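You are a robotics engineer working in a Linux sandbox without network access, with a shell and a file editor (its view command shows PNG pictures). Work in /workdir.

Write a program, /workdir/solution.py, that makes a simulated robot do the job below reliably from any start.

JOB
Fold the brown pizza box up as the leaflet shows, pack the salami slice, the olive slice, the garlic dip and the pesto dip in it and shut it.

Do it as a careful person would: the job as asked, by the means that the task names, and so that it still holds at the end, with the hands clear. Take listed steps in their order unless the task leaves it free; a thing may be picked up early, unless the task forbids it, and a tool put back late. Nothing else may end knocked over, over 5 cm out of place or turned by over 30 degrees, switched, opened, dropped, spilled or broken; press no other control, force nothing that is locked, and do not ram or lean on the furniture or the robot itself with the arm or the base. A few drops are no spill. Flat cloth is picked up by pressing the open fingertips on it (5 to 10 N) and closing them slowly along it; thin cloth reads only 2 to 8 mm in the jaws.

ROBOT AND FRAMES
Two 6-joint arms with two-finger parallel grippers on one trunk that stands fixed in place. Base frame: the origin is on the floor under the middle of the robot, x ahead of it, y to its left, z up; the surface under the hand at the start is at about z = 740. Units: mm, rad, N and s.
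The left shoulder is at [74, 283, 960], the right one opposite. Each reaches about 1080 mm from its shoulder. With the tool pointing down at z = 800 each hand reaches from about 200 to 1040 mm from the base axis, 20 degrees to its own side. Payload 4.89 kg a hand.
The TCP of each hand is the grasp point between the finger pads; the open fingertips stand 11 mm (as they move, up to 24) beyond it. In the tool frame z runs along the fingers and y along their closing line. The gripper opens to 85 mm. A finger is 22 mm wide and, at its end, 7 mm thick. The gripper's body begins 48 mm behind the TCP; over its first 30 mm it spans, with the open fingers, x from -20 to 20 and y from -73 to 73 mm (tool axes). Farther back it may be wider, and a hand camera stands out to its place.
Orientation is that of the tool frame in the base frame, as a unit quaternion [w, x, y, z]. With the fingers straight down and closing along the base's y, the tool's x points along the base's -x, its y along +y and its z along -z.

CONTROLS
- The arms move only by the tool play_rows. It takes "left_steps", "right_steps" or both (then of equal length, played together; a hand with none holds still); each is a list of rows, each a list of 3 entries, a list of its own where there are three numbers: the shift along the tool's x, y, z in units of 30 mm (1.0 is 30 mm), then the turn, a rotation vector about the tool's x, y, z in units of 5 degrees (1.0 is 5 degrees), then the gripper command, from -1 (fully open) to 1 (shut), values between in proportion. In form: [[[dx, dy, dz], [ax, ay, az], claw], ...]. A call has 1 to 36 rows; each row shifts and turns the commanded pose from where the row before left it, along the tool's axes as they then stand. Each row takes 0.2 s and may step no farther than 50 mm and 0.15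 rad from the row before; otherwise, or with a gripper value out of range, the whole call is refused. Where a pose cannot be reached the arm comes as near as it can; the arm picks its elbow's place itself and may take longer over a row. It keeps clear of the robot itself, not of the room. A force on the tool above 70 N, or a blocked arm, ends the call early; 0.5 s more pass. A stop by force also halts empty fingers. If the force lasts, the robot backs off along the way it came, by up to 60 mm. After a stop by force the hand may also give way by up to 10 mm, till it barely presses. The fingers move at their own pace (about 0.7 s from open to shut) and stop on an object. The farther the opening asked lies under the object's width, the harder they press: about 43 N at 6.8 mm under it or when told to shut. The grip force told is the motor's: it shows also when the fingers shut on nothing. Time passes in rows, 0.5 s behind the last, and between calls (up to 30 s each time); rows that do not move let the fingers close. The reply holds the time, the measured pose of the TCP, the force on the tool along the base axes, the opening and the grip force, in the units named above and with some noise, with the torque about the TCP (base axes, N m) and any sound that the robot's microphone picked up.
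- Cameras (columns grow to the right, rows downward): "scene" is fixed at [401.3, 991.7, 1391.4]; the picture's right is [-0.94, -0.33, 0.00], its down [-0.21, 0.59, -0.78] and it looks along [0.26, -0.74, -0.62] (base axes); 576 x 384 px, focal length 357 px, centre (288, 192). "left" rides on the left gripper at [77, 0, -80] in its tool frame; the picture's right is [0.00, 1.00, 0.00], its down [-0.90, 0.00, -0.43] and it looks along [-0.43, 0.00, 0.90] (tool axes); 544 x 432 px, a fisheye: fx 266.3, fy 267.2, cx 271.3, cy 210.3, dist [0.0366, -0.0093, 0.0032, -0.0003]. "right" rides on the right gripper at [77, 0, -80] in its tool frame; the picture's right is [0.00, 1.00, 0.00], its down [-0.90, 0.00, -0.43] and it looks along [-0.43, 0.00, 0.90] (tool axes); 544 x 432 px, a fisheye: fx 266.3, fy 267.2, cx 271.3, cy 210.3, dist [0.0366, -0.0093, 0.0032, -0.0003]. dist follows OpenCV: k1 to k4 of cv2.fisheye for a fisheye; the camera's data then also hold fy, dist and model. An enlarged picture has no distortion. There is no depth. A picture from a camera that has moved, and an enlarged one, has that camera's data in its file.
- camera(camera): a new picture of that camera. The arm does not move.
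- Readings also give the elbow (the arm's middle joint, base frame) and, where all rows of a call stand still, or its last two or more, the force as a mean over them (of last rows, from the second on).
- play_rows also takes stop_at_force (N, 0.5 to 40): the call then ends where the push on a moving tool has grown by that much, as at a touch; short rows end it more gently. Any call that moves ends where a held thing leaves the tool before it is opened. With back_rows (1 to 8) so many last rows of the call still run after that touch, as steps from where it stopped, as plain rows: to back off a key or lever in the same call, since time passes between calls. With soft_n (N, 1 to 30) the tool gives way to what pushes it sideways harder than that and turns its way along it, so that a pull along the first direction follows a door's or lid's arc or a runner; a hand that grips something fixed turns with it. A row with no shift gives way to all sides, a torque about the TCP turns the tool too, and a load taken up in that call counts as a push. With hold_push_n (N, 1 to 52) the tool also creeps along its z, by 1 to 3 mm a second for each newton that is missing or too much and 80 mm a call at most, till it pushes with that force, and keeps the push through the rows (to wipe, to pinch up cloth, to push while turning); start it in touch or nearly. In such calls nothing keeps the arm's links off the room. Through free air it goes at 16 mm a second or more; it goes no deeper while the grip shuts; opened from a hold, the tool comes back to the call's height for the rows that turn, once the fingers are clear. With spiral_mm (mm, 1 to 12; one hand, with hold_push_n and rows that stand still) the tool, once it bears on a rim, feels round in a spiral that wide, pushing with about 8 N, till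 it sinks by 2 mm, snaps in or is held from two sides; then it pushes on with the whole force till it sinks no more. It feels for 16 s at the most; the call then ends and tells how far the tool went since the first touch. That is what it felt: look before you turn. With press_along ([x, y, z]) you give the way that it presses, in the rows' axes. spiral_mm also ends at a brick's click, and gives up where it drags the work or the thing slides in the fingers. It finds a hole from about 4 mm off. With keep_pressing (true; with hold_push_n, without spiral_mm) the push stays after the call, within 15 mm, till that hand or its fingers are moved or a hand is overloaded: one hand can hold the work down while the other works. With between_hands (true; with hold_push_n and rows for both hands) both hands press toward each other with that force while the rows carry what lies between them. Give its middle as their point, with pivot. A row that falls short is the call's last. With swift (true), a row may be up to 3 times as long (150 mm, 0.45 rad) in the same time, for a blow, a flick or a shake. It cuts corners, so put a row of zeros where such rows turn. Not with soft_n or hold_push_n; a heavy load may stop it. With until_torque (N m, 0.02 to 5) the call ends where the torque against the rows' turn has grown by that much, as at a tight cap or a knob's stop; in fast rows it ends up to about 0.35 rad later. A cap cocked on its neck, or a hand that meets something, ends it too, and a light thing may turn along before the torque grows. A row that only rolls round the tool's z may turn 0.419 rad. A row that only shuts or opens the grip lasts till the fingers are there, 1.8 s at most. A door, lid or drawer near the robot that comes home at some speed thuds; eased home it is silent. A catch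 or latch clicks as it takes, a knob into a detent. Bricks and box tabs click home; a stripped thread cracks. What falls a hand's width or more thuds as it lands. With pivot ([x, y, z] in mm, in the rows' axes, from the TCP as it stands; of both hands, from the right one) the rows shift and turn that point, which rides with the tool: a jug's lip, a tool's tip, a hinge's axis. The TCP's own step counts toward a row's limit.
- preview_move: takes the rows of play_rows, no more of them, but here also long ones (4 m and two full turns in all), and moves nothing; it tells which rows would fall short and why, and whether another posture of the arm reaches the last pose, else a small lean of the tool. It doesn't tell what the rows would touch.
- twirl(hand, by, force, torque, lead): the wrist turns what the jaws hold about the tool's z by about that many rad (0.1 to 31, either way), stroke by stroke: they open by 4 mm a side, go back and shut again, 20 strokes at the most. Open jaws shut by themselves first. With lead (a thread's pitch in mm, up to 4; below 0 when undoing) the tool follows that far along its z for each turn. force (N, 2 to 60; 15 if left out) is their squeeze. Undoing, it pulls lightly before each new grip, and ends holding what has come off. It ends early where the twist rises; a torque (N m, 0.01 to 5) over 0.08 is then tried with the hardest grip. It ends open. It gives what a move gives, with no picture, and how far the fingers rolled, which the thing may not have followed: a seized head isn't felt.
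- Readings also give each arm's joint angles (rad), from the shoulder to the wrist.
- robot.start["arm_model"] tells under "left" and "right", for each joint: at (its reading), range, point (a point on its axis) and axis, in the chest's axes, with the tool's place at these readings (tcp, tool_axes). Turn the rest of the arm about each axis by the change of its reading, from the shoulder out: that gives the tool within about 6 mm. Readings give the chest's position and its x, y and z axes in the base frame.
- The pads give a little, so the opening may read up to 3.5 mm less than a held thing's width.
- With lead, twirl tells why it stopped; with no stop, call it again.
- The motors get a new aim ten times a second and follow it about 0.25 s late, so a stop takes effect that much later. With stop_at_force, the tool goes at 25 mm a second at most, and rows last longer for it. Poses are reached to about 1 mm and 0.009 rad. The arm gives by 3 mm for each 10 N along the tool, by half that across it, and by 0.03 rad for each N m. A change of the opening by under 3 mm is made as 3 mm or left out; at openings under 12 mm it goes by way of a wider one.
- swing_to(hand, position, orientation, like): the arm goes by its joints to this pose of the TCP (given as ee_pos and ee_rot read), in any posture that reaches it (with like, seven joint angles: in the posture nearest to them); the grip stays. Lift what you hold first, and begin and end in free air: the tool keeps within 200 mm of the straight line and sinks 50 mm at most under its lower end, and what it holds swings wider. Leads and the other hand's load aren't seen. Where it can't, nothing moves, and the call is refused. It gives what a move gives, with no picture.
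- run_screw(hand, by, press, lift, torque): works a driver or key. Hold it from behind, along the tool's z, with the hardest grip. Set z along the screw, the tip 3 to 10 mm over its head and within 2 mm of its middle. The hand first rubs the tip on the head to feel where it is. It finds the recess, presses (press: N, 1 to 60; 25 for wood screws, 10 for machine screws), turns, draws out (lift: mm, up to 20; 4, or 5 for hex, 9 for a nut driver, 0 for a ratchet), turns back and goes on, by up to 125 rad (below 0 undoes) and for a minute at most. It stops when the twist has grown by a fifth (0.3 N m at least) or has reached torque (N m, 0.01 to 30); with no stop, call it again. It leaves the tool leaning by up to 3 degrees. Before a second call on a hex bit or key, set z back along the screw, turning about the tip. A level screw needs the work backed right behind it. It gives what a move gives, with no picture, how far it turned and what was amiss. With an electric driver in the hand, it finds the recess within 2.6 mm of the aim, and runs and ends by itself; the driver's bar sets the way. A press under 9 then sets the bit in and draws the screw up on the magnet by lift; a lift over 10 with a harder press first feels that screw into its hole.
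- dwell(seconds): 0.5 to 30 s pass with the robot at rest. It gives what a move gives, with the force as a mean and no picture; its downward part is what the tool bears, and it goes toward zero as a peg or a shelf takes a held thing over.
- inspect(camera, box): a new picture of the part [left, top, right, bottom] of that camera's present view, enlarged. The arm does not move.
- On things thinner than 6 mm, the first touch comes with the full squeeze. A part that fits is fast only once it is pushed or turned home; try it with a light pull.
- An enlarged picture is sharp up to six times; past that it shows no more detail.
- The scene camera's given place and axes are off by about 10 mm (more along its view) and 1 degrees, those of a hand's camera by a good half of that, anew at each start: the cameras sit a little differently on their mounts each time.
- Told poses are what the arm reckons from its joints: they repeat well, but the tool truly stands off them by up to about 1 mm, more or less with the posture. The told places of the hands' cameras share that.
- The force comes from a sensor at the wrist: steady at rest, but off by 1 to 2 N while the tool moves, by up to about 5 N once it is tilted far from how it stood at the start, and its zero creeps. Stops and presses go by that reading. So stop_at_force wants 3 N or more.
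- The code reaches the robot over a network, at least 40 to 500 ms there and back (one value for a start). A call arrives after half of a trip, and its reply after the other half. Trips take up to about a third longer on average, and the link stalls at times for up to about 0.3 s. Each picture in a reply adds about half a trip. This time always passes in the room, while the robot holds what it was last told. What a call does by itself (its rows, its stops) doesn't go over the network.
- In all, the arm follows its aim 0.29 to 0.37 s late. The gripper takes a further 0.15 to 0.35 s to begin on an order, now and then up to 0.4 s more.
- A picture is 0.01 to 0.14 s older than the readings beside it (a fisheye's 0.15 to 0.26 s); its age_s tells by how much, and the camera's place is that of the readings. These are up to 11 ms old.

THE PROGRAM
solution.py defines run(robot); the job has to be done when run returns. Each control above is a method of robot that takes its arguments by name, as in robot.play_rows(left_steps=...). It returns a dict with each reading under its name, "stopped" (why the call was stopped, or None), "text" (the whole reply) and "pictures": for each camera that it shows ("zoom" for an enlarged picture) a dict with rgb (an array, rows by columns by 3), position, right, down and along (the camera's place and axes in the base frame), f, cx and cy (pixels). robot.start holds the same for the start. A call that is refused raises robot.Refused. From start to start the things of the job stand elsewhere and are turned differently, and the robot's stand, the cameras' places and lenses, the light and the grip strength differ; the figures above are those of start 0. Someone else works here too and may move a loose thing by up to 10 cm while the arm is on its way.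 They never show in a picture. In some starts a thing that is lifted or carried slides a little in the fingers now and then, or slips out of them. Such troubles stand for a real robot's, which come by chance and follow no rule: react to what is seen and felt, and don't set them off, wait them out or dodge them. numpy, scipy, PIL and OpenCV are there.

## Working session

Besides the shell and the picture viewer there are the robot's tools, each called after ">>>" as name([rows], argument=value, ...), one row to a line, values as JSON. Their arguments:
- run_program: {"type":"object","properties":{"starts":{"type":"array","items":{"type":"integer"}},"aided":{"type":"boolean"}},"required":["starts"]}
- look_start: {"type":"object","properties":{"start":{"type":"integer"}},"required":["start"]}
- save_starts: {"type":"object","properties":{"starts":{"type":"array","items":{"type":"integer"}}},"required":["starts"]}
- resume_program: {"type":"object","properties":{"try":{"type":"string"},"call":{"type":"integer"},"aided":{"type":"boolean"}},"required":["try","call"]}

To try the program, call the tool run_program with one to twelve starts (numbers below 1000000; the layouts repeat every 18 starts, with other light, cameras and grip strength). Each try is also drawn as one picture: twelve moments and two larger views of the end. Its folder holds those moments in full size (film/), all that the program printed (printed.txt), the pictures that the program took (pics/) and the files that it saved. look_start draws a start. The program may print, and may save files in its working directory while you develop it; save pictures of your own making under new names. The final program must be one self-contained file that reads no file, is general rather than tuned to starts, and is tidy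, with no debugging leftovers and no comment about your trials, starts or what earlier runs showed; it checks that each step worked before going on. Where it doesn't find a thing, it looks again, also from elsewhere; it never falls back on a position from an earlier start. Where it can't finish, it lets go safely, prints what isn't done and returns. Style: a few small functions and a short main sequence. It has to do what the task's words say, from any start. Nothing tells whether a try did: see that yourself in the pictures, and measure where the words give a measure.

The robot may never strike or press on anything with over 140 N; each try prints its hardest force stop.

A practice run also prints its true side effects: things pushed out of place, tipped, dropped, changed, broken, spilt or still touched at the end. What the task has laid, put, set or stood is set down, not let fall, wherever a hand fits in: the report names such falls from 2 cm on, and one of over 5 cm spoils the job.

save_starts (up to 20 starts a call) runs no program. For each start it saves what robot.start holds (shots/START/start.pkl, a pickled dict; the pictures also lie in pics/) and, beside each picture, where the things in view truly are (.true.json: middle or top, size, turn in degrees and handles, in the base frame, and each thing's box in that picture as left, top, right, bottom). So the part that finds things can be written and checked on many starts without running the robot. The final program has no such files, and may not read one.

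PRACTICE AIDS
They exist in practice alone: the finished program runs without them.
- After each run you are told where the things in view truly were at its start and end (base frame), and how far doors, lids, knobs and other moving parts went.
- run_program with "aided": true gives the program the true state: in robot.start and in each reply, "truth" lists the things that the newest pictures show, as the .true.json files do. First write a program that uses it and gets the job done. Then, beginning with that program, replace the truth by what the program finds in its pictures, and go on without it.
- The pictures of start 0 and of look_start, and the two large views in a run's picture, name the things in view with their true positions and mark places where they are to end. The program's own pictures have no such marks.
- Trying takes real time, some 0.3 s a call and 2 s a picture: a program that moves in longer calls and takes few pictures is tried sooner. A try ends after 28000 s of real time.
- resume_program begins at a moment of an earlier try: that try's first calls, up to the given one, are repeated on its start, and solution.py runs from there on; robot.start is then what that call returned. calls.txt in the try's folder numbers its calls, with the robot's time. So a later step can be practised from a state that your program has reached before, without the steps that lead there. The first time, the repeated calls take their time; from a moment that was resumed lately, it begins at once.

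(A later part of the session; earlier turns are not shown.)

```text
truly, at the start (base frame, mm): brown pizza box middle [700.0, 134.0, 741.0], turned 22.0 degrees; salami slice middle [847.0, -232.0, 760.0], turned 76.0 degrees; brown pizza box inside top [700.0, 135.0, 743.0], turned 22.0 degrees; olive slice middle [767.0, -212.0, 760.0], turned 76.0 degrees; garlic dip middle [678.0, -225.0, 763.0], turned 76.0 degrees; pesto dip middle [656.0, -148.0, 763.0], turned 76.0 degrees; brown pizza box left side middle [592.0, 90.0, 741.0], turned to 0.0 degrees (shut 90.0, open 0.0); brown pizza box left back ear middle [547.0, 202.0, 741.0], turned to 0.0 degrees (shut 90.0, open 0.0); brown pizza box back wall middle [655.0, 246.0, 741.0], turned to -0.0 degrees (shut 90.0, open 0.0); brown pizza box left front ear middle [638.0, -24.0, 741.0], turned to -0.0 degrees (shut 90.0, open 0.0); brown pizza box left lid wing middle [511.0, 317.0, 741.0], turned to 0.0 degrees (shut 90.0, open 0.0); brown pizza box front wall middle [746.0, 21.0, 741.0], turned to -0.0 degrees (shut 90.0, open 0.0); brown pizza box lid middle [611.0, 354.0, 741.0], turned to -0.0 degrees (shut 90.0, open 0.0); brown pizza box wall top middle [757.0, -6.0, 741.0], turned to -0.0 degrees (shut 90.0, open 0.0); brown pizza box right side middle [809.0, 177.0, 741.0], turned to 0.0 degrees (shut 90.0, open 0.0); brown pizza box inner wall middle [767.0, -32.0, 741.0], turned to 0.0 degrees (shut 90.0, open 0.0)
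truly, at the end (base frame, mm): brown pizza box middle [661.0, 141.0, 742.0], turned 1.0 degrees; salami slice middle [847.0, -232.0, 760.0], turned 76.0 degrees; brown pizza box inside top [661.0, 143.0, 743.0], turned 1.0 degrees; olive slice middle [767.0, -212.0, 760.0], turned 76.0 degrees; garlic dip middle [678.0, -225.0, 763.0], turned 76.0 degrees; pesto dip middle [656.0, -148.0, 763.0], turned 76.0 degrees; brown pizza box left front ear middle [548.0, 15.0, 742.0], turned to 0.0 degrees (shut 90.0, open 0.0); brown pizza box front wall middle [664.0, 19.0, 742.0], turned to -0.0 degrees (shut 90.0, open 0.0); brown pizza box wall top middle [665.0, -9.0, 742.0], turned to 0.2 degrees (shut 90.0, open 0.0); brown pizza box inner wall middle [666.0, -37.0, 742.0], turned to -0.0 degrees (shut 90.0, open 0.0); brown pizza box left side middle [544.0, 138.0, 742.0], turned to 0.1 degrees (shut 90.0, open 0.0); brown pizza box right front ear middle [781.0, 21.0, 742.0], turned to 0.0 degrees (shut 90.0, open 0.0); brown pizza box back wall middle [658.0, 263.0, 742.0], turned to -0.0 degrees (shut 90.0, open 0.0); brown pizza box right side middle [778.0, 144.0, 742.0], turned to 0.0 degrees (shut 90.0, open 0.0); brown pizza box left back ear middle [541.0, 259.0, 742.0], turned to 0.0 degrees (shut 90.0, open 0.0); brown pizza box right back ear middle [774.0, 265.0, 742.0], turned to 0.0 degrees (shut 90.0, open 0.0)
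truly, parts that move: brown pizza box left side turns from 90 (shut) to 0 (open) degrees: 0 at the start, 0 to 0.1 on the way, 0.1 at the end; brown pizza box left back ear turns from 90 (shut) to 0 (open) degrees: 0 at the start, 0 to 0 on the way, 0 at the end; brown pizza box back wall turns from 90 (shut) to 0 (open) degrees: -0 at the start, -0 to -0 on the way, -0 at the end; brown pizza box left front ear turns from 90 (shut) to 0 (open) degrees: -0 at the start, -0 to -0 on the way, 0 at the end; brown pizza box left lid wing turns from 90 (shut) to 0 (open) degrees: 0 at the start, 0 to 0.2 on the way, 0.2 at the end; brown pizza box front wall turns from 90 (shut) to 0 (open) degrees: -0 at the start, -0 to -0 on the way, -0 at the end; brown pizza box lid turns from 90 (shut) to 0 (open) degrees: -0 at the start, -0 to -0 on the way, 0 at the end; brown pizza box wall top turns from 90 (shut) to 0 (open) degrees: -0 at the start, -0 to 0.2 on the way, 0.2 at the end
Not done: the blank could not be brought within reach

start 7: the program ran to its end; ended at 682 s after 267 calls; force stops 0; side effects: none; picture: runs/048_start7/film.png
truly, at the start (base frame, mm): brown pizza box middle [743.0, 178.0, 741.0], turned -4.0 degrees; salami slice middle [906.0, -225.0, 760.0], turned 70.0 degrees; brown pizza box inside top [743.0, 180.0, 743.0], turned -4.0 degrees; olive slice middle [829.0, -197.0, 760.0], turned 70.0 degrees; garlic dip middle [739.0, -202.0, 763.0], turned 70.0 degrees; pesto dip middle [725.0, -123.0, 763.0], turned 70.0 degrees; brown pizza box left side middle [627.0, 185.0, 741.0], turned to 0.0 degrees (shut 90.0, open 0.0); soap valve middle [698.0, -355.0, 752.0], turned -90.0 degrees; brown pizza box left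 back ear middle [634.0, 306.0, 741.0], turned to 0.0 degrees (shut 90.0, open 0.0); bristle head middle [628.0, -425.0, 759.0], turned -90.0 degrees; brown pizza box left front ear middle [619.0, 63.0, 741.0], turned to -0.0 degrees (shut 90.0, open 0.0); pump spring middle [728.0, -425.0, 753.0], turned -90.0 degrees; serving board middle [812.0, -191.0, 745.0], turned 70.0 degrees; brown pizza box back wall middle [751.0, 300.0, 741.0], turned to -0.0 degrees (shut 90.0, open 0.0); brown pizza box front wall middle [736.0, 57.0, 741.0], turned to -0.0 degrees (shut 90.0, open 0.0); pump piston middle [798.0, -380.0, 754.0], turned -90.0 degrees
truly, at the end (base frame, mm): brown pizza box inside top [711.0, 141.0, 743.0], turned 19.0 degrees; brown pizza box wall top middle [742.0, 51.0, 792.0], turned to 87.2 degrees (shut 90.0, open 0.0); brown pizza box front wall middle [743.0, 48.0, 767.0], turned to 89.4 degrees (shut 90.0, open 0.0); brown pizza box lid flap middle [739.0, 59.0, 773.0], turned to 87.6 degrees (shut 90.0, open 0.0); brown pizza box inner wall middle [741.0, 55.0, 767.0], turned to 91.9 degrees (shut 90.0, open 0.0); serving board middle [812.0, -191.0, 745.0], turned 70.0 degrees; brown pizza box lid middle [709.0, 146.0, 792.0], turned to 92.0 degrees (shut 90.0, open 0.0); brown pizza box back wall middle [680.0, 232.0, 767.0], turned to 87.4 degrees (shut 90.0, open 0.0); brown pizza box left lid wing middle [629.0, 115.0, 773.0], turned to 92.4 degrees (shut 90.0, open 0.0); brown pizza box left side middle [625.0, 110.0, 767.0], turned to 90.1 degrees (shut 90.0, open 0.0); brown pizza box right lid wing middle [792.0, 171.0, 773.0], turned to 92.5 degrees (shut 90.0, open 0.0); brown pizza box right side middle [799.0, 169.0, 767.0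], turned to 89.2 degrees (shut 90.0, open 0.0); soap valve middle [698.0, -355.0, 752.0], turned -90.0 degrees; pump piston middle [798.0, -380.0, 754.0], turned -90.0 degrees; leaflet middle [1026.0, 179.0, 885.0], turned -89.0 degrees; bristle head middle [628.0, -425.0, 759.0], turned -90.0 degrees
truly, parts that move: brown pizza box left side turns from 90 (shut) to 0 (open) degrees: 0 at the start, 0 to 139 on the way, 90.1 at the end; brown pizza box left back ear turns from 90 (shut) to 0 (open) degrees: 0 at the start, -9.2 to 143.7 on the way, 89.4 at the end; brown pizza box left front ear turns from 90 (shut) to 0 (open) degrees: -0 at the start, -9.2 to 143.6 on the way, 89.6 at the end; brown pizza box back wall turns from 90 (shut) to 0 (open) degrees: -0 at the start, -0 to 90.5 on the way, 87.4 at the end; brown pizza box front wall turns from 90 (shut) to 0 (open) degrees: -0 at the start, -0.1 to 90.6 on the way, 89.4 at the end; brown pizza box right back ear turns from 90 (shut) to 0 (open) degrees: 0 at the start, -5.5 to 141.8 on the way, 89.4 at the end; brown pizza box lid turns from 90 (shut) to 0 (open) degrees: 0 at the start, -0.5 to 92 on the way, 92 at the end; brown pizza box right side turns from 90 (shut) to 0 (open) degrees: 0 at the start, 0 to 137.2 on the way, 89.2 at the end

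start 9: the program ran to its end; ended at 690 s after 279 calls; force stops 0; side effects: none; picture: runs/048_start9/film.png
truly, at the start (base frame, mm): brown pizza box middle [826.0, 96.0, 741.0], turned -9.0 degrees; salami slice middle [723.0, -188.0, 760.0], turned -87.0 degrees; brown pizza box inside top [827.0, 98.0, 743.0], turned -9.0 degrees; olive slice middle [805.0, -184.0, 760.0], turned -87.0 degrees; garlic dip middle [886.0, -145.0, 763.0], turned -87.0 degrees; pesto dip middle [929.0, -213.0, 763.0], turned -87.0 degrees; bristle head middle [678.0, -475.0, 759.0], turned -90.0 degrees; soap valve middle [748.0, -405.0, 752.0], turned -90.0 degrees; pump spring middle [778.0, -475.0, 753.0], turned -90.0 degrees; brown pizza box left back ear middle [731.0, 234.0, 741.0], turned to 0.0 degrees (shut 90.0, open 0.0); pump piston middle [848.0, -430.0, 754.0], turned -90.0 degrees; brown pizza box left lid wing middle [760.0, 352.0, 741.0], turned to 0.0 degrees (shut 90.0, open 0.0); brown pizza box left side middle [711.0, 115.0, 741.0], turned to 0.0 degrees (shut 90.0, open 0.0); brown pizza box back wall middle [846.0, 216.0, 741.0], turned to -0.0 degrees (shut 90.0, open 0.0); brush stand middle [758.0, -590.0, 751.0], turned -90.0 degrees; brown pizza box lid middle [865.0, 331.0, 741.0], turned to 0.0 degrees (shut 90.0, open 0.0)
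truly, at the end (base frame, mm): brown pizza box inside top [761.0, 134.0, 743.0], turned 20.0 degrees; serving board middle [823.0, -183.0, 745.0], turned -87.0 degrees; brown pizza box wall top middle [794.0, 44.0, 792.0], turned to 87.8 degrees (shut 90.0, open 0.0); brown pizza box front wall middle [795.0, 41.0, 767.0], turned to 89.4 degrees (shut 90.0, open 0.0); brown pizza box lid flap middle [791.0, 52.0, 772.0], turned to 87.3 degrees (shut 90.0, open 0.0); brown pizza box inner wall middle [792.0, 48.0, 767.0], turned to 91.4 degrees (shut 90.0, open 0.0); brown pizza box lid middle [759.0, 139.0, 792.0], turned to 92.3 degrees (shut 90.0, open 0.0); brown pizza box back wall middle [728.0, 224.0, 767.0], turned to 87.4 degrees (shut 90.0, open 0.0); brown pizza box left lid wing middle [678.0, 106.0, 772.0], turned to 89.4 degrees (shut 90.0, open 0.0); brown pizza box left side middle [675.0, 101.0, 767.0], turned to 89.8 degrees (shut 90.0, open 0.0); brown pizza box right side middle [847.0, 163.0, 767.0], turned to 90.3 degrees (shut 90.0, open 0.0); leaflet middle [1066.0, 85.0, 885.0], turned -89.0 degrees
truly, parts that move: brown pizza box left back ear turns from 90 (shut) to 0 (open) degrees: 0 at the start, -7.3 to 143.9 on the way, 89.4 at the end; brown pizza box left lid wing turns from 90 (shut) to 0 (open) degrees: 0 at the start, 0 to 155.4 on the way, 89.4 at the end; brown pizza box left side turns from 90 (shut) to 0 (open) degrees: 0 at the start, 0 to 138.1 on the way, 89.8 at the end; brown pizza box back wall turns from 90 (shut) to 0 (open) degrees: -0 at the start, -0 to 90.5 on the way, 87.4 at the end; brown pizza box lid turns from 90 (shut) to 0 (open) degrees: 0 at the start, -0.5 to 92.3 on the way, 92.3 at the end; brown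 pizza box right back ear turns from 90 (shut) to 0 (open) degrees: 0 at the start, -5.6 to 144.4 on the way, 89.5 at the end; brown pizza box right side turns from 90 (shut) to 0 (open) degrees: 0 at the start, 0 to 137.3 on the way, 90.3 at the end; brown pizza box inner wall turns from 90 (shut) to 0 (open) degrees: 0 at the start, 0 to 108.9 on the way, 91.4 at the end

start 11: the program ran to its end; ended at 695 s after 272 calls; force stops 0; side effects: none; picture: runs/048_start11/film.png
truly, at the start (base frame, mm): brown pizza box middle [745.0, 134.0, 741.0], turned 14.0 degrees; salami slice middle [934.0, -213.0, 760.0], turned 78.0 degrees; brown pizza box inside top [744.0, 136.0, 743.0], turned 14.0 degrees; olive slice middle [854.0, -195.0, 760.0], turned 78.0 degrees; garlic dip middle [766.0, -212.0, 763.0], turned 78.0 degrees; pesto dip middle [741.0, -135.0, 763.0], turned 78.0 degrees; brown pizza box left back ear middle [603.0, 225.0, 741.0], turned to 0.0 degrees (shut 90.0, open 0.0); brown pizza box left side middle [631.0, 107.0, 741.0], turned to 0.0 degrees (shut 90.0, open 0.0); soap valve middle [698.0, -355.0, 752.0], turned -90.0 degrees; brown pizza box back wall middle [716.0, 253.0, 741.0], turned to -0.0 degrees (shut 90.0, open 0.0); bristle head middle [628.0, -425.0, 759.0], turned -90.0 degrees; brown pizza box left lid wing middle [585.0, 344.0, 741.0], turned to 0.0 degrees (shut 90.0, open 0.0); pump spring middle [728.0, -425.0, 753.0], turned -90.0 degrees; brown pizza box left front ear middle [660.0, -12.0, 741.0], turned to -0.0 degrees (shut 90.0, open 0.0); brown pizza box lid middle [689.0, 366.0, 741.0], turned to 0.0 degrees (shut 90.0, open 0.0); pump piston middle [798.0, -380.0, 754.0], turned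 -90.0 degrees
truly, at the end (base frame, mm): brown pizza box inside top [713.0, 144.0, 743.0], turned 18.0 degrees; brown pizza box wall top middle [743.0, 53.0, 792.0], turned to 87.0 degrees (shut 90.0, open 0.0); brown pizza box front wall middle [744.0, 50.0, 767.0], turned to 89.4 degrees (shut 90.0, open 0.0); brown pizza box lid flap middle [740.0, 61.0, 772.0], turned to 87.3 degrees (shut 90.0, open 0.0); brown pizza box inner wall middle [742.0, 57.0, 767.0], turned to 92.2 degrees (shut 90.0, open 0.0); serving board middle [837.0, -192.0, 745.0], turned 78.0 degrees; brown pizza box lid middle [712.0, 149.0, 792.0], turned to 92.3 degrees (shut 90.0, open 0.0); brown pizza box back wall middle [684.0, 235.0, 767.0], turned to 87.4 degrees (shut 90.0, open 0.0); brown pizza box left lid wing middle [629.0, 118.0, 772.0], turned to 88.1 degrees (shut 90.0, open 0.0); brown pizza box left side middle [627.0, 114.0, 767.0], turned to 90.5 degrees (shut 90.0, open 0.0); brown pizza box right side middle [801.0, 170.0, 767.0], turned to 90.2 degrees (shut 90.0, open 0.0); soap valve middle [698.0, -355.0, 752.0], turned -90.0 degrees; pump piston middle [798.0, -380.0, 754.0], turned -90.0 degrees; leaflet middle [1026.0, 161.0, 885.0], turned -90.0 degrees
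truly, parts that move: brown pizza box left back ear turns from 90 (shut) to 0 (open) degrees: 0 at the start, -9.5 to 145.2 on the way, 89.5 at the end; brown pizza box left side turns from 90 (shut) to 0 (open) degrees: 0 at the start, 0 to 139.2 on the way, 90.5 at the end; brown pizza box back wall turns from 90 (shut) to 0 (open) degrees: -0 at the start, -0 to 90.5 on the way, 87.4 at the end; brown pizza box left lid wing turns from 90 (shut) to 0 (open) degrees: 0 at the start, -0.2 to 154.5 on the way, 88.1 at the end; brown pizza box left front ear turns from 90 (shut) to 0 (open) degrees: -0 at the start, -9.5 to 141 on the way, 89.6 at the end; brown pizza box lid turns from 90 (shut) to 0 (open) degrees: 0 at the start, -0.5 to 92.3 on the way, 92.3 at the end; brown pizza box right back ear turns from 90 (shut) to 0 (open) degrees: 0 at the start, -13 to 143.3 on the way, 89.5 at the end; brown pizza box right side turns from 90 (shut) to 0 (open) degrees: 0 at the start, 0 to 140.8 on the way, 90.2 at the end

start 13: the program ran to its end; ended at 665 s after 271 calls; force stops 0; side effects: none; picture: runs/048_start13/film.png
truly, at the start (base frame, mm): brown pizza box middle [695.0, 210.0, 741.0], turned 14.0 degrees; salami slice middle [739.0, -192.0, 760.0], turned -62.0 degrees; brown pizza box inside top [695.0, 211.0, 743.0], turned 14.0 degrees; olive slice middle [812.0, -153.0, 760.0], turned -62.0 degrees; garlic dip middle [868.0, -83.0, 763.0], turned -62.0 degrees; pesto dip middle [936.0, -126.0, 763.0], turned -62.0 degrees; brown pizza box left back ear middle [553.0, 299.0, 741.0], turned to 0.0 degrees (shut 90.0, open 0.0); brown pizza box back wall middle [666.0, 328.0, 741.0], turned to -0.0 degrees (shut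 90.0, open 0.0); pump spring middle [678.0, -375.0, 753.0], turned -90.0 degrees; soap valve middle [648.0, -305.0, 752.0], turned -90.0 degrees; bristle head middle [578.0, -375.0, 759.0], turned -90.0 degrees; brown pizza box left side middle [582.0, 181.0, 741.0], turned to 0.0 degrees (shut 90.0, open 0.0); pump piston middle [748.0, -330.0, 754.0], turned -90.0 degrees; brown pizza box left lid wing middle [533.0, 418.0, 741.0], turned to 0.0 degrees (shut 90.0, open 0.0); brown pizza box lid middle [638.0, 441.0, 741.0], turned to 0.0 degrees (shut 90.0, open 0.0); brush stand middle [658.0, -490.0, 751.0], turned -90.0 degrees
truly, at the end (base frame, mm): brown pizza box inside top [660.0, 154.0, 743.0], turned 17.0 degrees; brown pizza box wall top middle [688.0, 63.0, 792.0], turned to 87.5 degrees (shut 90.0, open 0.0); brown pizza box front wall middle [689.0, 60.0, 767.0], turned to 89.4 degrees (shut 90.0, open 0.0); brown pizza box lid flap middle [685.0, 71.0, 772.0], turned to 87.4 degrees (shut 90.0, open 0.0); brown pizza box inner wall middle [687.0, 67.0, 767.0], turned to 91.7 degrees (shut 90.0, open 0.0); serving board middle [827.0, -145.0, 745.0], turned -62.0 degrees; brown pizza box lid middle [658.0, 160.0, 792.0], turned to 92.2 degrees (shut 90.0, open 0.0); brown pizza box back wall middle [632.0, 246.0, 767.0], turned to 87.5 degrees (shut 90.0, open 0.0); brown pizza box left lid wing middle [577.0, 131.0, 772.0], turned to 93.4 degrees (shut 90.0, open 0.0); brown pizza box left side middle [573.0, 126.0, 767.0], turned to 90.5 degrees (shut 90.0, open 0.0); soap valve middle [648.0, -305.0, 752.0], turned -90.0 degrees; brown pizza box right lid wing middle [741.0, 181.0, 772.0], turned to 93.4 degrees (shut 90.0, open 0.0); brown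 pizza box right side middle [748.0, 180.0, 767.0], turned to 89.6 degrees (shut 90.0, open 0.0); pump piston middle [748.0, -330.0, 754.0], turned -90.0 degrees; pump spring middle [678.0, -375.0, 753.0], turned -90.0 degrees; bristle head middle [578.0, -375.0, 759.0], turned -90.0 degrees
truly, parts that move: brown pizza box left back ear turns from 90 (shut) to 0 (open) degrees: 0 at the start, -10.8 to 144.4 on the way, 89.5 at the end; brown pizza box back wall turns from 90 (shut) to 0 (open) degrees: -0 at the start, -0 to 90.5 on the way, 87.5 at the end; brown pizza box left side turns from 90 (shut) to 0 (open) degrees: 0 at the start, 0 to 139.8 on the way, 90.5 at the end; brown pizza box left lid wing turns from 90 (shut) to 0 (open) degrees: 0 at the start, 0 to 156.7 on the way, 93.4 at the end; brown pizza box lid turns from 90 (shut) to 0 (open) degrees: 0 at the start, -0.4 to 92.2 on the way, 92.2 at the end; brown pizza box right back ear turns from 90 (shut) to 0 (open) degrees: 0 at the start, -6.5 to 143.1 on the way, 89.4 at the end; brown pizza box right side turns from 90 (shut) to 0 (open) degrees: 0 at the start, 0 to 137.7 on the way, 89.6 at the end; brown pizza box left front ear turns from 90 (shut) to 0 (open) degrees: -0 at the start, -10.9 to 142.5 on the way, 89.6 at the end

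start 16: the program ran to its end; ended at 693 s after 263 calls; force stops 0; side effects: none; picture: runs/048_start16/film.png
truly, at the start (base frame, mm): brown pizza box middle [747.0, 289.0, 741.0], turned 4.0 degrees; salami slice middle [700.0, -42.0, 760.0], turned -100.0 degrees; brown pizza box inside top [747.0, 291.0, 743.0], turned 4.0 degrees; olive slice middle [781.0, -56.0, 760.0], turned -100.0 degrees; garlic dip middle [869.0, -36.0, 763.0], turned -100.0 degrees; pesto dip middle [896.0, -112.0, 763.0], turned -100.0 degrees; brown pizza box left side middle [631.0, 281.0, 741.0], turned to 0.0 degrees (shut 90.0, open 0.0); brown pizza box left back ear middle [622.0, 402.0, 741.0], turned to 0.0 degrees (shut 90.0, open 0.0); soap valve middle [648.0, -255.0, 752.0], turned -90.0 degrees; brown pizza box back wall middle [739.0, 411.0, 741.0], turned to -0.0 degrees (shut 90.0, open 0.0); brown pizza box left front ear middle [640.0, 159.0, 741.0], turned to -0.0 degrees (shut 90.0, open 0.0); bristle head middle [578.0, -325.0, 759.0], turned -90.0 degrees; pump piston middle [748.0, -280.0, 754.0], turned -90.0 degrees; pump spring middle [678.0, -325.0, 753.0], turned -90.0 degrees; brown pizza box left lid wing middle [624.0, 523.0, 741.0], turned to 0.0 degrees (shut 90.0, open 0.0); serving board middle [798.0, -59.0, 745.0], turned -100.0 degrees
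truly, at the end (base frame, mm): brown pizza box inside top [662.0, 184.0, 743.0], turned 17.0 degrees; brown pizza box wall top middle [689.0, 93.0, 792.0], turned to 87.2 degrees (shut 90.0, open 0.0); brown pizza box front wall middle [690.0, 89.0, 767.0], turned to 89.4 degrees (shut 90.0, open 0.0); brown pizza box lid flap middle [687.0, 100.0, 771.0], turned to 87.3 degrees (shut 90.0, open 0.0); brown pizza box inner wall middle [688.0, 96.0, 767.0], turned to 92.0 degrees (shut 90.0, open 0.0); serving board middle [798.0, -59.0, 745.0], turned -100.0 degrees; brown pizza box lid middle [660.0, 189.0, 792.0], turned to 92.3 degrees (shut 90.0, open 0.0); soap valve middle [648.0, -255.0, 752.0], turned -90.0 degrees; brown pizza box back wall middle [634.0, 275.0, 767.0], turned to 87.5 degrees (shut 90.0, open 0.0); brown pizza box left lid wing middle [579.0, 160.0, 772.0], turned to 92.9 degrees (shut 90.0, open 0.0); brown pizza box left side middle [575.0, 155.0, 767.0], turned to 90.5 degrees (shut 90.0, open 0.0); brown pizza box right side middle [750.0, 209.0, 767.0], turned to 89.9 degrees (shut 90.0, open 0.0); pump piston middle [748.0, -280.0, 754.0], turned -90.0 degrees; pump spring middle [678.0, -325.0, 753.0], turned -90.0 degrees; bristle head middle [578.0, -325.0, 759.0], turned -90.0 degrees; leaflet middle [973.0, 296.0, 885.0], turned -90.0 degrees
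truly, parts that move: brown pizza box left side turns from 90 (shut) to 0 (open) degrees: 0 at the start, 0 to 139.1 on the way, 90.5 at the end; brown pizza box left back ear turns from 90 (shut) to 0 (open) degrees: 0 at the start, -9.5 to 145.4 on the way, 89.5 at the end; brown pizza box back wall turns from 90 (shut) to 0 (open) degrees: -0 at the start, -0 to 90.5 on the way, 87.5 at the end; brown pizza box left front ear turns from 90 (shut) to 0 (open) degrees: -0 at the start, -9.5 to 146 on the way, 89.6 at the end; brown pizza box left lid wing turns from 90 (shut) to 0 (open) degrees: 0 at the start, -0.1 to 155.8 on the way, 92.9 at the end; brown pizza box right back ear turns from 90 (shut) to 0 (open) degrees: 0 at the start, -7.7 to 143.4 on the way, 89.4 at the end; brown pizza box lid turns from 90 (shut) to 0 (open) degrees: 0 at the start, -0.7 to 92.3 on the way, 92.3 at the end; brown pizza box right side turns from 90 (shut) to 0 (open) degrees: 0 at the start, 0 to 138.3 on the way, 89.9 at the end

start 28: the program ran to its end; ended at 689 s after 276 calls; force stops 0; side effects: none; picture: runs/048_start28/film.png
truly, at the start (base frame, mm): brown pizza box middle [634.0, 182.0, 741.0], turned 9.0 degrees; salami slice middle [797.0, -111.0, 760.0], turned 109.0 degrees; brown pizza box inside top [634.0, 184.0, 743.0], turned 9.0 degrees; olive slice middle [719.0, -137.0, 760.0], turned 109.0 degrees; garlic dip middle [652.0, -197.0, 763.0], turned 109.0 degrees; pesto dip middle [592.0, -144.0, 763.0], turned 109.0 degrees; brown pizza box back wall middle [616.0, 303.0, 741.0], turned to -0.0 degrees (shut 90.0, open 0.0); brown pizza box left back ear middle [501.0, 285.0, 741.0], turned to 0.0 degrees (shut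 90.0, open 0.0); brown pizza box left side middle [518.0, 165.0, 741.0], turned to -0.0 degrees (shut 90.0, open 0.0); brown pizza box lid middle [599.0, 418.0, 741.0], turned to -0.0 degrees (shut 90.0, open 0.0); brown pizza box left lid wing middle [493.0, 406.0, 741.0], turned to 0.0 degrees (shut 90.0, open 0.0); soap valve middle [598.0, -305.0, 752.0], turned -90.0 degrees; brown pizza box right back ear middle [731.0, 320.0, 741.0], turned to 0.0 degrees (shut 90.0, open 0.0); bristle head middle [528.0, -375.0, 759.0], turned -90.0 degrees; brown pizza box right side middle [749.0, 200.0, 741.0], turned to 0.0 degrees (shut 90.0, open 0.0); brown pizza box right lid wing middle [704.0, 437.0, 741.0], turned to 0.0 degrees (shut 90.0, open 0.0)
truly, at the end (base frame, mm): brown pizza box inside top [657.0, 168.0, 743.0], turned 15.0 degrees; serving board middle [702.0, -143.0, 745.0], turned 109.0 degrees; brown pizza box wall top middle [681.0, 75.0, 792.0], turned to 86.5 degrees (shut 90.0, open 0.0); brown pizza box front wall middle [682.0, 72.0, 767.0], turned to 89.4 degrees (shut 90.0, open 0.0); brown pizza box lid flap middle [679.0, 84.0, 772.0], turned to 87.5 degrees (shut 90.0, open 0.0); brown pizza box inner wall middle [680.0, 79.0, 767.0], turned to 92.7 degrees (shut 90.0, open 0.0); brown pizza box lid middle [656.0, 173.0, 792.0], turned to 92.1 degrees (shut 90.0, open 0.0); brown pizza box back wall middle [633.0, 260.0, 767.0], turned to 87.4 degrees (shut 90.0, open 0.0); brown pizza box left lid wing middle [574.0, 148.0, 773.0], turned to 93.8 degrees (shut 90.0, open 0.0); brown pizza box left side middle [569.0, 143.0, 767.0], turned to 90.7 degrees (shut 90.0, open 0.0); brown pizza box right lid wing middle [740.0, 191.0,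 773.0], turned to 93.7 degrees (shut 90.0, open 0.0); brown pizza box right side middle [746.0, 189.0, 767.0], turned to 90.3 degrees (shut 90.0, open 0.0); soap valve middle [598.0, -305.0, 752.0], turned -90.0 degrees; leaflet middle [907.0, 246.0, 885.0], turned -88.0 degrees; pump piston middle [698.0, -330.0, 754.0], turned -90.0 degrees; pump spring middle [628.0, -375.0, 753.0], turned -90.0 degrees
truly, parts that move: brown pizza box back wall turns from 90 (shut) to 0 (open) degrees: -0 at the start, -0 to 90.5 on the way, 87.4 at the end; brown pizza box left back ear turns from 90 (shut) to 0 (open) degrees: 0 at the start, -9.4 to 144.9 on the way, 89.5 at the end; brown pizza box left side turns from 90 (shut) to 0 (open) degrees: -0 at the start, -0 to 139.1 on the way, 90.7 at the end; brown pizza box lid turns from 90 (shut) to 0 (open) degrees: -0 at the start, -0.6 to 92.1 on the way, 92.1 at the end; brown pizza box left lid wing turns from 90 (shut) to 0 (open) degrees: 0 at the start, -0.2 to 157.5 on the way, 93.8 at the end; brown pizza box right back ear turns from 90 (shut) to 0 (open) degrees: 0 at the start, -6.4 to 144.3 on the way, 89.5 at the end; brown pizza box right side turns from 90 (shut) to 0 (open) degrees: 0 at the start, 0 to 137.7 on the way, 90.3 at the end; brown pizza box right lid wing turns from 90 (shut) to 0 (open) degrees: 0 at the start, 0 to 157.9 on the way, 93.7 at the end

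start 35: the program ran to its end; ended at 789 s after 281 calls; force stops 0; side effects: none; picture: runs/048_start35/film.png
truly, at the start (base frame, mm): brown pizza box middle [636.0, 145.0, 741.0], turned -10.0 degrees; salami slice middle [616.0, -226.0, 760.0], turned -75.0 degrees; brown pizza box inside top [636.0, 147.0, 743.0], turned -10.0 degrees; olive slice middle [696.0, -205.0, 760.0], turned -75.0 degrees; garlic dip middle [767.0, -150.0, 763.0], turned -75.0 degrees; pesto dip middle [823.0, -207.0, 763.0], turned -75.0 degrees; brown pizza box back wall middle [658.0, 265.0, 741.0], turned to -0.0 degrees (shut 90.0, open 0.0); brown pizza box lid middle [679.0, 380.0, 741.0], turned to 0.0 degrees (shut 90.0, open 0.0); brown pizza box right back ear middle [772.0, 244.0, 741.0], turned to 0.0 degrees (shut 90.0, open 0.0); brown pizza box right lid wing middle [784.0, 364.0, 741.0], turned to 0.0 degrees (shut 90.0, open 0.0); brown pizza box left back ear middle [543.0, 285.0, 741.0], turned to 0.0 degrees (shut 90.0, open 0.0); brown pizza box left lid wing middle [575.0, 402.0, 741.0], turned to 0.0 degrees (shut 90.0, open 0.0); brown pizza box right side middle [751.0, 124.0, 741.0], turned to 0.0 degrees (shut 90.0, open 0.0); brown pizza box lid flap middle [699.0, 490.0, 741.0], turned to 0.0 degrees (shut 90.0, open 0.0); soap valve middle [598.0, -405.0, 752.0], turned -90.0 degrees; brown pizza box left side middle [521.0, 166.0, 741.0], turned to 0.0 degrees (shut 90.0, open 0.0)
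truly, at the end (base frame, mm): brown pizza box inside top [658.0, 168.0, 743.0], turned 15.0 degrees; brown pizza box wall top middle [682.0, 76.0, 792.0], turned to 86.3 degrees (shut 90.0, open 0.0); brown pizza box front wall middle [683.0, 73.0, 767.0], turned to 89.4 degrees (shut 90.0, open 0.0); brown pizza box lid flap middle [680.0, 84.0, 772.0], turned to 87.4 degrees (shut 90.0, open 0.0); brown pizza box inner wall middle [681.0, 80.0, 767.0], turned to 92.9 degrees (shut 90.0, open 0.0); serving board middle [713.0, -201.0, 745.0], turned -75.0 degrees; brown pizza box lid middle [656.0, 174.0, 792.0], turned to 92.2 degrees (shut 90.0, open 0.0); brown pizza box back wall middle [633.0, 261.0, 767.0], turned to 87.4 degrees (shut 90.0, open 0.0); brown pizza box left lid wing middle [574.0, 148.0, 772.0], turned to 92.7 degrees (shut 90.0, open 0.0); brown pizza box left side middle [570.0, 143.0, 767.0], turned to 90.7 degrees (shut 90.0, open 0.0); brown pizza box right lid wing middle [740.0, 193.0, 772.0], turned to 93.1 degrees (shut 90.0, open 0.0); brown pizza box right side middle [747.0, 191.0, 767.0], turned to 89.5 degrees (shut 90.0, open 0.0); leaflet middle [927.0, 120.0, 885.0], turned -90.0 degrees
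truly, parts that move: brown pizza box back wall turns from 90 (shut) to 0 (open) degrees: -0 at the start, -0.1 to 90.5 on the way, 87.4 at the end; brown pizza box lid turns from 90 (shut) to 0 (open) degrees: 0 at the start, -0.5 to 92.2 on the way, 92.2 at the end; brown pizza box right back ear turns from 90 (shut) to 0 (open) degrees: 0 at the start, -6.1 to 143.1 on the way, 89.4 at the end; brown pizza box right lid wing turns from 90 (shut) to 0 (open) degrees: 0 at the start, 0 to 156.5 on the way, 93.1 at the end; brown pizza box left back ear turns from 90 (shut) to 0 (open) degrees: 0 at the start, -8.4 to 144.8 on the way, 89.5 at the end; brown pizza box left lid wing turns from 90 (shut) to 0 (open) degrees: 0 at the start, 0 to 155.5 on the way, 92.7 at the end; brown pizza box right side turns from 90 (shut) to 0 (open) degrees: 0 at the start, 0 to 137.5 on the way, 89.5 at the end; brown pizza box lid flap turns from 90 (shut) to 0 (open) degrees: 0 at the start, 0 to 112.5 on the way, 87.4 at the end

start 18: the program ran to its end; ended at 764 s after 283 calls; force stops 0; side effects: pizza box on the floor; picture: runs/048_start18/film.png
truly, at the start (base frame, mm): brown pizza box middle [662.0, 275.0, 741.0], turned 18.0 degrees; salami slice middle [921.0, -108.0, 760.0], turned 73.0 degrees; brown pizza box inside top [662.0, 276.0, 743.0], turned 18.0 degrees; olive slice middle [843.0, -83.0, 760.0], turned 73.0 degrees; garlic dip middle [753.0, -92.0, 763.0], turned 73.0 degrees; pesto dip middle [736.0, -13.0, 763.0], turned 73.0 degrees; pump piston middle [698.0, -280.0, 754.0], turned -90.0 degrees; pump spring middle [628.0, -325.0, 753.0], turned -90.0 degrees; soap valve middle [598.0, -255.0, 752.0], turned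 -90.0 degrees; leaflet middle [887.0, -440.0, 873.0], turned -90.0 degrees; bristle head middle [528.0, -325.0, 759.0], turned -90.0 degrees; brown pizza box left back ear middle [515.0, 355.0, 741.0], turned to 0.0 degrees (shut 90.0, open 0.0); brush stand middle [608.0, -440.0, 751.0], turned -90.0 degrees; brown pizza box left side middle [551.0, 239.0, 741.0], turned to 0.0 degrees (shut 90.0, open 0.0); brown pizza box back wall middle [625.0, 391.0, 741.0], turned to -0.0 degrees (shut 90.0, open 0.0); serving board middle [825.0, -78.0, 745.0], turned 73.0 degrees
truly, at the end (base frame, mm): brown pizza box middle [481.0, 458.0, 1.0], turned 12.0 degrees; salami slice middle [600.0, 209.0, 750.0], turned 21.0 degrees; brown pizza box inside top [481.0, 459.0, 3.0], turned 12.0 degrees; olive slice middle [573.0, 283.0, 750.0], turned 21.0 degrees; garlic dip middle [675.0, 237.0, 753.0], turned 68.0 degrees; pesto dip middle [647.0, 307.0, 753.0], turned 62.0 degrees; tin middle [598.0, 815.0, 753.0], turned -90.0 degrees
truly, parts that move: brown pizza box left back ear turns from 90 (shut) to 0 (open) degrees: 0 at the start, -11.3 to 142.2 on the way, 83.8 at the end; brown pizza box left side turns from 90 (shut) to 0 (open) degrees: 0 at the start, 0 to 140 on the way, 80.9 at the end; brown pizza box back wall turns from 90 (shut) to 0 (open) degrees: -0 at the start, -0.6 to 88.8 on the way, 34 at the end; brown pizza box right back ear turns from 90 (shut) to 0 (open) degrees: 0 at the start, -9.7 to 141.1 on the way, 83.1 at the end; brown pizza box lid turns from 90 (shut) to 0 (open) degrees: 0 at the start, -0.5 to 12.9 on the way, -0.3 at the end; brown pizza box left front ear turns from 90 (shut) to 0 (open) degrees: -0 at the start, -11.4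 to 146.8 on the way, 86 at the end; brown pizza box right side turns from 90 (shut) to 0 (open) degrees: 0 at the start, 0 to 139.3 on the way, 79 at the end; brown pizza box left lid wing turns from 90 (shut) to 0 (open) degrees: 0 at the start, -1.7 to 0.2 on the way, -1.3 at the end
```

```bash
cd /workdir; grep -E "shut_lid|T full|T shut|T flap|T wing" runs/048_start4/log.txt | cut -c1-260; echo; grep -E "shut_lid|T full|T shut" runs/048_start13/log.txt | cut -c1-260; echo; grep -E " at |edge" runs/048_start6/log.txt | tr '\n' ' '; echo; sed -n '/crease_wall_top/,/fold_wing/p' runs/048_start18/log.txt | cut -c1-200 | head -80
```

```text
145 T wing-1 BW=38 FW=89 IW=92 LBE=87 LFE=90 LS=90 RBE=86 RFE=90 RS=90 WT=88
157 T wing1 BW=38 FW=89 IW=92 LBE=86 LFE=90 LS=90 RBE=86 RFE=90 RS=90 WT=87
164 T flap BW=38 FW=89 IW=92 LBE=86 LFE=90 LS=90 RBE=86 RFE=90 RS=90 WT=87
246 T full FL=66 FW=89 IW=92 LFE=90 LW=93 RFE=90 RW=90 WT=87
247 shut_lid r (-0.4 -129.1 43.4) d (-0.4 1.1 0.6) F (0.7 0.7 0.7) op 50.7 | (0.3 -0.6 -0.3) 
248 shut_lid r (0.2 -114.9 43.0) d (0.2 -0.8 0.2) F (0.7 -0.1 1.1) op 50.7 | (0.5 -0.6 -0.5) 
249 shut_lid l (0.3 378.1 98.9) d (0.3 -1.5 0.4) F (-0.2 -0.2 0.5) op 50.1 | (0.4 0.5 0.2) 
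250 shut_lid l (-0.2 105.6 68.8) d (-0.2 1.7 1.7) F (0.7 4.9 2.1) op 50.7 | (0.4 -3.5 0.7) 
251 shut_lid l (-0.2 88.5 67.7) d (-0.2 1.6 0.6) F (0.6 4.5 1.1) op 60.3 | (0.0 -4.3 0.6) 
252 shut_lid r (-0.8 -80.1 184.0) d (-0.8 -0.6 -0.8) F (0.5 0.2 -0.2) op 62.7 | (-0.1 0.0 1.9) 
253 shut_lid r (0.2 -75.7 131.3) d (0.2 -1.1 3.8) F (-0.1 -3.7 8.0) op 64.5 | (0.0 0.0 0.1) 
254 shut_lid r (0.8 -94.5 88.2) d (0.8 1.2 8.5) F (1.1 6.0 18.0) op 52.8 | (0.0 0.0 0.3) 
255 shut_lid r (1.3 -68.0 114.6) d (1.3 -4.6 6.6) F (0.5 -11.9 12.5) op 60.9 | (1.6 9.4 -0.7) 
256 shut_lid r (0.9 -64.4 84.2) d (0.9 -1.1 7.2) F (0.6 -1.1 13.7) op 72.0 | (0.7 1.2 0.7) 
257 shut_lid l (0.1 176.8 256.7) d (0.1 -0.1 -0.4) F (0.1 0.1 0.5) op 61.5 | (1.4 -1.7 14.8) 
258 shut_lid r (-0.5 -86.5 151.1) d (0.0 0.0 0.0) F (-0.0 0.3 0.0) op 7.2 | (-0.0 -0.1 0.3) stopped in row 3 (right hand): the held thing left the tool; the commanded pose is now the measured one
259 shut_lid r (0.0 -93.0 177.4) d (0.0 0.4 0.4) F (0.5 0.5 0.0) op 0.0 | (-0.3 -0.2 0.3) 
265 T shut FL=66 FW=89 IW=90 LFE=90 LID=45 LW=91 RFE=90 RW=88 WT=89

253 T full FL=66 FW=89 IW=92 LFE=90 LW=94 RFE=90 RW=94 WT=88
254 shut_lid r (0.0 -130.2 42.6) d (0.0 -0.1 -0.2) F (0.0 -0.9 1.0) op 51.2 | (0.5 0.0 0.2) 
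255 shut_lid r (0.5 -114.4 42.9) d (0.5 -0.3 0.1) F (0.0 -2.7 0.9) op 51.2 | (0.3 0.1 0.2) 
256 shut_lid l (0.2 380.4 98.4) d (0.2 0.8 -0.1) F (0.2 0.0 2.0) op 50.1 | (0.3 -1.8 0.1) 
257 shut_lid l (0.9 105.5 69.4) d (0.9 1.6 2.3) F (-1.0 6.0 5.0) op 50.4 | (0.3 -5.3 0.6) 
258 shut_lid l (0.6 88.5 67.9) d (0.6 1.6 0.8) F (-0.3 4.5 2.0) op 61.6 | (0.3 -5.0 0.6) 
259 shut_lid r (0.1 -79.5 184.6) d (0.1 -0.1 -0.2) F (-0.1 0.2 0.6) op 63.2 | (0.5 -0.1 3.1) 
260 shut_lid r (0.6 -74.7 127.6) d (0.6 -0.1 0.1) F (1.1 -0.9 1.6) op 47.2 | (0.2 -0.1 1.2) 
261 shut_lid r (0.7 -95.5 80.9) d (0.7 0.2 1.2) F (0.7 -0.3 3.6) op 22.0 | (0.5 -0.3 1.1) 
262 shut_lid r (0.5 -63.9 108.2) d (0.5 -0.5 0.2) F (-0.2 -0.6 0.7) op 0.0 | (0.8 -0.2 1.0) 
263 shut_lid r (0.6 -63.9 78.1) d (0.6 -0.6 1.1) F (-0.4 -0.8 1.1) op 0.0 | (0.6 -0.4 0.9) 
264 shut_lid l (0.5 176.8 257.3) d (0.5 -0.1 0.2) F (-0.2 -0.9 1.3) op 60.5 | (0.5 -0.5 0.0) 
265 shut_lid r (0.3 -93.6 177.3) d (0.3 -0.2 0.3) F (-0.4 -0.5 -0.1) op 0.0 | (-0.1 -0.8 1.2) 
271 T shut BW=88 FL=87 FW=89 IW=92 LFE=90 LID=92 RBE=89 RFE=90 WT=88

0    at (700.3 133.7 22.2) 2    at (700.3 133.7 22.2) 4 edge 550 limit -116.55304248270551 11    at (669.0 139.0 5.2) 18    at (662.8 140.8 2.3) 25    at (662.6 141.0 2.0) 32    at (661.4 141.2 1.7) 39    at (661.0 140.8 1.7) 
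83 crease_wall_top r (0.3 -164.4 21.2) d (0.3 -0.0 0.5) F (0.3 -0.3 0.7) op 85.1 | (-3.8 -3.3 43.8) 
84 crease_wall_top r (0.4 -163.6 14.2) d (0.0 0.0 0.0) F (0.2 -1.6 2.1) op 85.1 | (-3.7 -3.2 43.8) TOUCH
85 crease_wall_top r (0.6 -93.3 61.7) d (0.6 -3.2 3.7) F (-1.0 -10.5 8.0) op 85.8 | (-2.8 -0.2 42.7) 
86 crease_wall_top r (0.9 -105.4 20.6) d (0.9 -4.5 7.9) F (-0.8 -16.1 16.4) op 85.8 | (-3.7 0.7 44.6) 
87 roll_wall r (0.0 -92.9 83.7) d (0.0 -1.3 3.5) F (-1.2 -2.7 6.6) op 83.5 | (-4.0 1.1 45.2) 
88 roll_wall r (0.3 -86.1 59.1) d (0.3 0.9 8.8) F (0.1 1.2 14.8) op 27.5 | (-3.7 0.7 45.2) 
89 roll_wall r (0.2 -87.5 47.6) d (0.2 0.0 10.2) F (-0.8 -2.5 18.7) op 33.9 | (-3.3 0.9 44.8) 
90 roll_wall r (0.4 -88.3 47.7) d (0.4 4.2 6.0) F (3.3 12.2 9.1) op 33.9 | (-4.0 0.3 45.6) 
91 roll_wall r (0.3 -88.8 47.7) d (0.3 4.2 6.2) F (2.9 10.6 9.6) op 33.9 | (-3.5 -1.4 45.9) 
91 NOTE pinch 33.9
92 roll_wall r (0.4 -88.5 47.6) d (0.4 -1.0 10.2) F (-1.8 -6.3 19.3) op 34.6 | (-3.2 -0.4 45.0) 
93 roll_wall r (0.4 -88.7 47.6) d (0.4 3.8 5.9) F (3.3 11.6 9.4) op 34.6 | (-3.7 -1.3 45.7) 
94 roll_wall r (0.3 -89.3 47.7) d (0.3 3.7 6.2) F (2.6 10.5 9.7) op 34.6 | (-3.5 -2.2 45.9) 
94 NOTE pinch 34.6
95 roll_wall r (0.4 -89.0 47.6) d (0.4 -1.5 10.2) F (-2.1 -6.1 19.5) op 34.6 | (-2.9 -1.6 44.8) 
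96 roll_wall r (0.4 -89.1 47.6) d (0.4 3.4 5.9) F (0.8 9.4 9.9) op 34.6 | (-3.6 -2.2 45.8) 
97 roll_wall r (0.3 -89.6 47.7) d (0.3 3.4 6.2) F (2.8 10.7 9.8) op 34.6 | (-3.4 -3.2 46.1) 
97 NOTE pinch 34.6
98 roll_wall r (0.4 -89.3 47.6) d (0.4 -1.8 10.2) F (-2.1 -6.1 19.3) op 34.6 | (-2.9 -2.5 44.9) 
99 roll_wall r (0.4 -89.4 47.6) d (0.4 3.1 5.9) F (2.3 7.8 9.8) op 34.6 | (-3.7 -2.8 45.6) 
100 roll_wall r (0.5 -89.7 47.6) d (0.5 3.3 6.1) F (1.2 9.1 9.8) op 34.6 | (-3.4 -3.5 45.8) 
100 NOTE pinch 34.6
101 draw_tabs_down r (0.5 -89.7 47.5) d (0.5 3.3 14.0) F (-1.7 4.0 25.1) op 34.6 | (-2.9 -3.4 45.1) 
102 draw_tabs_down r (-0.5 -93.6 97.3) d (-0.5 -0.6 -0.4) F (0.2 -1.0 -0.1) op 40.6 | (-3.5 -3.1 45.9) 
103 seat_front r (-0.6 -91.7 84.7) d (-0.6 0.5 0.3) F (-0.1 0.1 2.2) op 0.0 | (-2.8 -3.5 45.1) 
104 seat_front r (-0.3 -91.6 84.3) d (0.0 0.0 0.0) F (0.4 -0.5 0.9) op 0.0 | (-3.3 -3.2 45.8) TOUCH
105 seat_front r (-0.0 -88.4 77.0) d (0.2 3.2 -7.3) F (-10.4 -5.5 45.2) op 0.0 | (-2.1 -2.4 43.1) 
105 NOTE seat 52.6
106 seat_front r (-0.6 -89.4 92.8) d (-0.4 2.2 -31.5) F (0.4 -0.5 0.1) op 0.0 | (-3.6 -3.1 46.3) 
107 seat_front r (-0.1 -89.2 120.5) d (0.5 0.2 0.5) F (0.1 -0.5 -0.4) op 0.0 | (-3.5 -3.3 46.0) 
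108 look r (10.1 -140.2 199.9) d (0.1 -0.2 -0.1) F (0.2 -0.6 0.0) op 84.8 | (-3.4 -2.7 46.0) 
109 T seated FW=44 IW=36 LFE=87 LS=84 RFE=83 RS=83 WT=56
109    at (612.8 263.4 0.6)
110 fold_tray l (-4.5 56.9 47.1) d (0.0 0.0 0.0) F (-0.0 -0.6 -0.3) op 49.6 | (0.3 -0.4 -0.3) stopped in row 1 (left hand): the held thing left the tool; the commanded pose is now the measured one
111 fold_tray l (-1.6 57.3 65.1) d (-0.4 -0.1 0.1) F (0.1 -0.6 0.5) op 49.6 | (0.3 -0.6 0.0) 
112 fold_tray l (-1.5 57.7 170.3) d (0.1 0.4 0.3) F (0.3 -1.0 -0.7) op 49.6 | (-0.1 -0.4 0.1) 
113 look l (10.5 149.8 219.5) d (0.5 -0.2 -0.5) F (-0.5 -0.6 0.1) op 85.1 | (-0.0 -0.5 0.3) 
114 T  FW=44 IW=36 LFE=87 RFE=83 RS=83 WT=56
114    at (612.6 263.4 0.5)
115 turn_tray r (-0.4 -93.5 103.9) d (-0.4 -0.5 0.7) F (0.2 -0.7 0.6) op 36.5 | (-0.4 -0.7 -0.1) 
116 turn_tray r (-0.1 -93.9 56.7) d (-0.1 -0.9 4.1) F (1.0 -4.0 9.6) op 11.5 | (-0.1 -0.3 0.3) 
116 NOTE wall 11.5
117 turn_tray r (15.4 -172.0 122.4) d (-0.1 0.3 -0.2) F (0.4 -0.7 -0.4) op 35.8 | (-0.6 0.2 0.1) 
118 look l (10.1 149.8 220.3) d (0.1 -0.2 0.3) F (-0.0 0.7 -0.4) op 85.1 | (0.4 -0.8 -0.4) 
119 T  FW=14 IW=35 LFE=86 LS=83 RFE=83 RS=83 WT=44
119    at (592.0 246.0 13.7)
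120 hold r (-0.8 -43.4 31.5) d (-0.8 0.5 0.3) F (-0.9 0.3 -0.3) op 48.6 | (-0.1 0.8 -0.1) 
121 hold r (-0.8 -43.3 27.1) d (0.0 0.0 0.0) F (-1.7 -0.3 1.4) op 48.6 | (-0.1 1.2 -0.1) TOUCH
122 hold r (0.8 -43.1 25.3) d (1.6 0.2 -1.8) F (-7.3 -0.7 43.4) op 52.8 | (-0.0 1.1 -0.2) 
123 look l (9.1 149.6 219.4) d (-0.9 -0.4 -0.6) F (-0.4 -0.0 0.3) op 85.1 | (-6.5 0.4 45.8) 
124 T  FW=14 IW=35 LFE=86 LS=83 RFE=83 RS=83 WT=44
124    at (592.0 246.0 13.7)
125 fold_ear l (-121.0 128.0 99.4) d (0.5 1.2 -0.1) F (-0.5 0.6 0.4) op 0.0 | (-6.4 0.3 45.7) 
126 fold_ear l (-54.8 69.0 34.4) d (0.4 -0.1 -0.1) F (0.7 1.1 1.6) op 0.0 | (-6.6 0.6 45.5) 
127 dwell (0.9 0.8 1.6) (-6.2 0.6 45.8)
128 fold_ear l (-62.9 125.7 104.3) d (-0.3 0.1 -0.2) F (-0.7 0.2 0.0) op 0.0 | (-6.1 0.3 46.0) 
129 look l (9.5 149.2 219.9) d (-0.5 -0.8 -0.1) F (-1.5 0.6 -0.1) op 85.1 | (-6.3 0.3 45.6) 
130 T bear-1 FW=14 IW=35 LBE=84 LFE=86 LS=81 RFE=83 RS=83 WT=44
130    at (592.8 246.2 13.7)
131 fold_ear l (122.6 127.1 99.4) d (1.1 0.3 -0.1) F (-0.4 0.8 0.5) op 0.0 | (-6.6 0.6 45.8) 
132 fold_ear l (55.5 68.5 34.5) d (0.3 -0.6 0.0) F (-0.3 1.0 0.8) op 0.0 | (-6.1 0.6 45.4) 
133 dwell (-0.2 1.1 0.7) (-5.8 0.5 45.2)
134 fold_ear l (62.3 125.7 104.4) d (-0.3 0.1 -0.1) F (-0.3 0.4 -0.7) op 0.0 | (-5.9 0.3 45.3) 
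135 look l (9.8 149.9 219.6) d (-0.2 -0.1 -0.4) F (0.2 -0.0 -0.3) op 85.1 | (-5.5 0.1 45.3) 
136 T bear1 FW=14 IW=35 LBE=84 LFE=86 LS=81 RBE=84 RFE=82 RS=81 WT=44
136    at (593.0 246.2 13.8)
137 raise_lid l (-45.0 350.7 59.0) d (-0.0 0.3 1.1) F (1.0 -1.0 0.2) op 85.1 | (-6.6 0.6 45.7) 
138 raise_lid l (-45.5 19.5 256.4) d (-0.5 -0.4 -0.7) F (-0.7 1.6 0.7) op 85.1 | (-5.6 -1.0 45.6) 
139 dwell (-0.2 1.6 0.5) (-5.6 -0.7 45.6)
140 raise_lid l (0.1 292.4 354.4) d (0.1 -1.3 -0.3) F (0.0 0.1 -0.4) op 85.1 | (-5.2 -0.5 45.4) 
141 look l (34.6 109.3 300.3) d (-0.4 -0.7 0.3) F (-0.8 0.8 0.7) op 85.1 | (-5.2 -0.6 45.1) 
142 T raised BW=37 FW=14 IW=35 LBE=84 LFE=86 LS=81 RBE=84 RFE=82 RS=81 WT=44
142    at (594.0 246.4 13.7)
143 fold_lid r (-2.9 -43.4 41.1) d (0.0 0.0 0.0) F (-0.4 0.3 -1.0) op 48.6 | (-1.1 0.6 0.0) stopped in row 1 (right hand): the held thing left the tool; the commanded pose is now the measured one
144 fold_lid r (-3.4 -43.6 66.8) d (-0.5 -0.4 -0.3) F (-0.2 0.4 -0.9) op 48.6 | (-0.8 0.7 0.2) 
145 fold_lid r (-2.7 -43.2 120.6) d (0.6 0.5 0.6) F (-0.3 0.4 -1.2) op 48.6 | (-0.8 0.8 0.1) 
146 turn_tray r (-0.2 -93.3 102.8) d (-0.2 -0.3 -0.4) F (0.2 -0.1 0.6) op 34.9 | (-0.7 0.5 -0.2) 
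147 turn_tray r (0.3 -92.9 52.0) d (0.3 0.1 -0.6) F (0.6 -0.7 0.8) op 1.9 | (-0.7 1.2 0.2) 
147 NOTE wall 1.9
148 turn_tray r (59.0 -107.2 122.0) d (-0.3 0.3 -0.6) F (0.2 -0.3 0.0) op 35.5 | (-0.9 0.7 0.3) 
```

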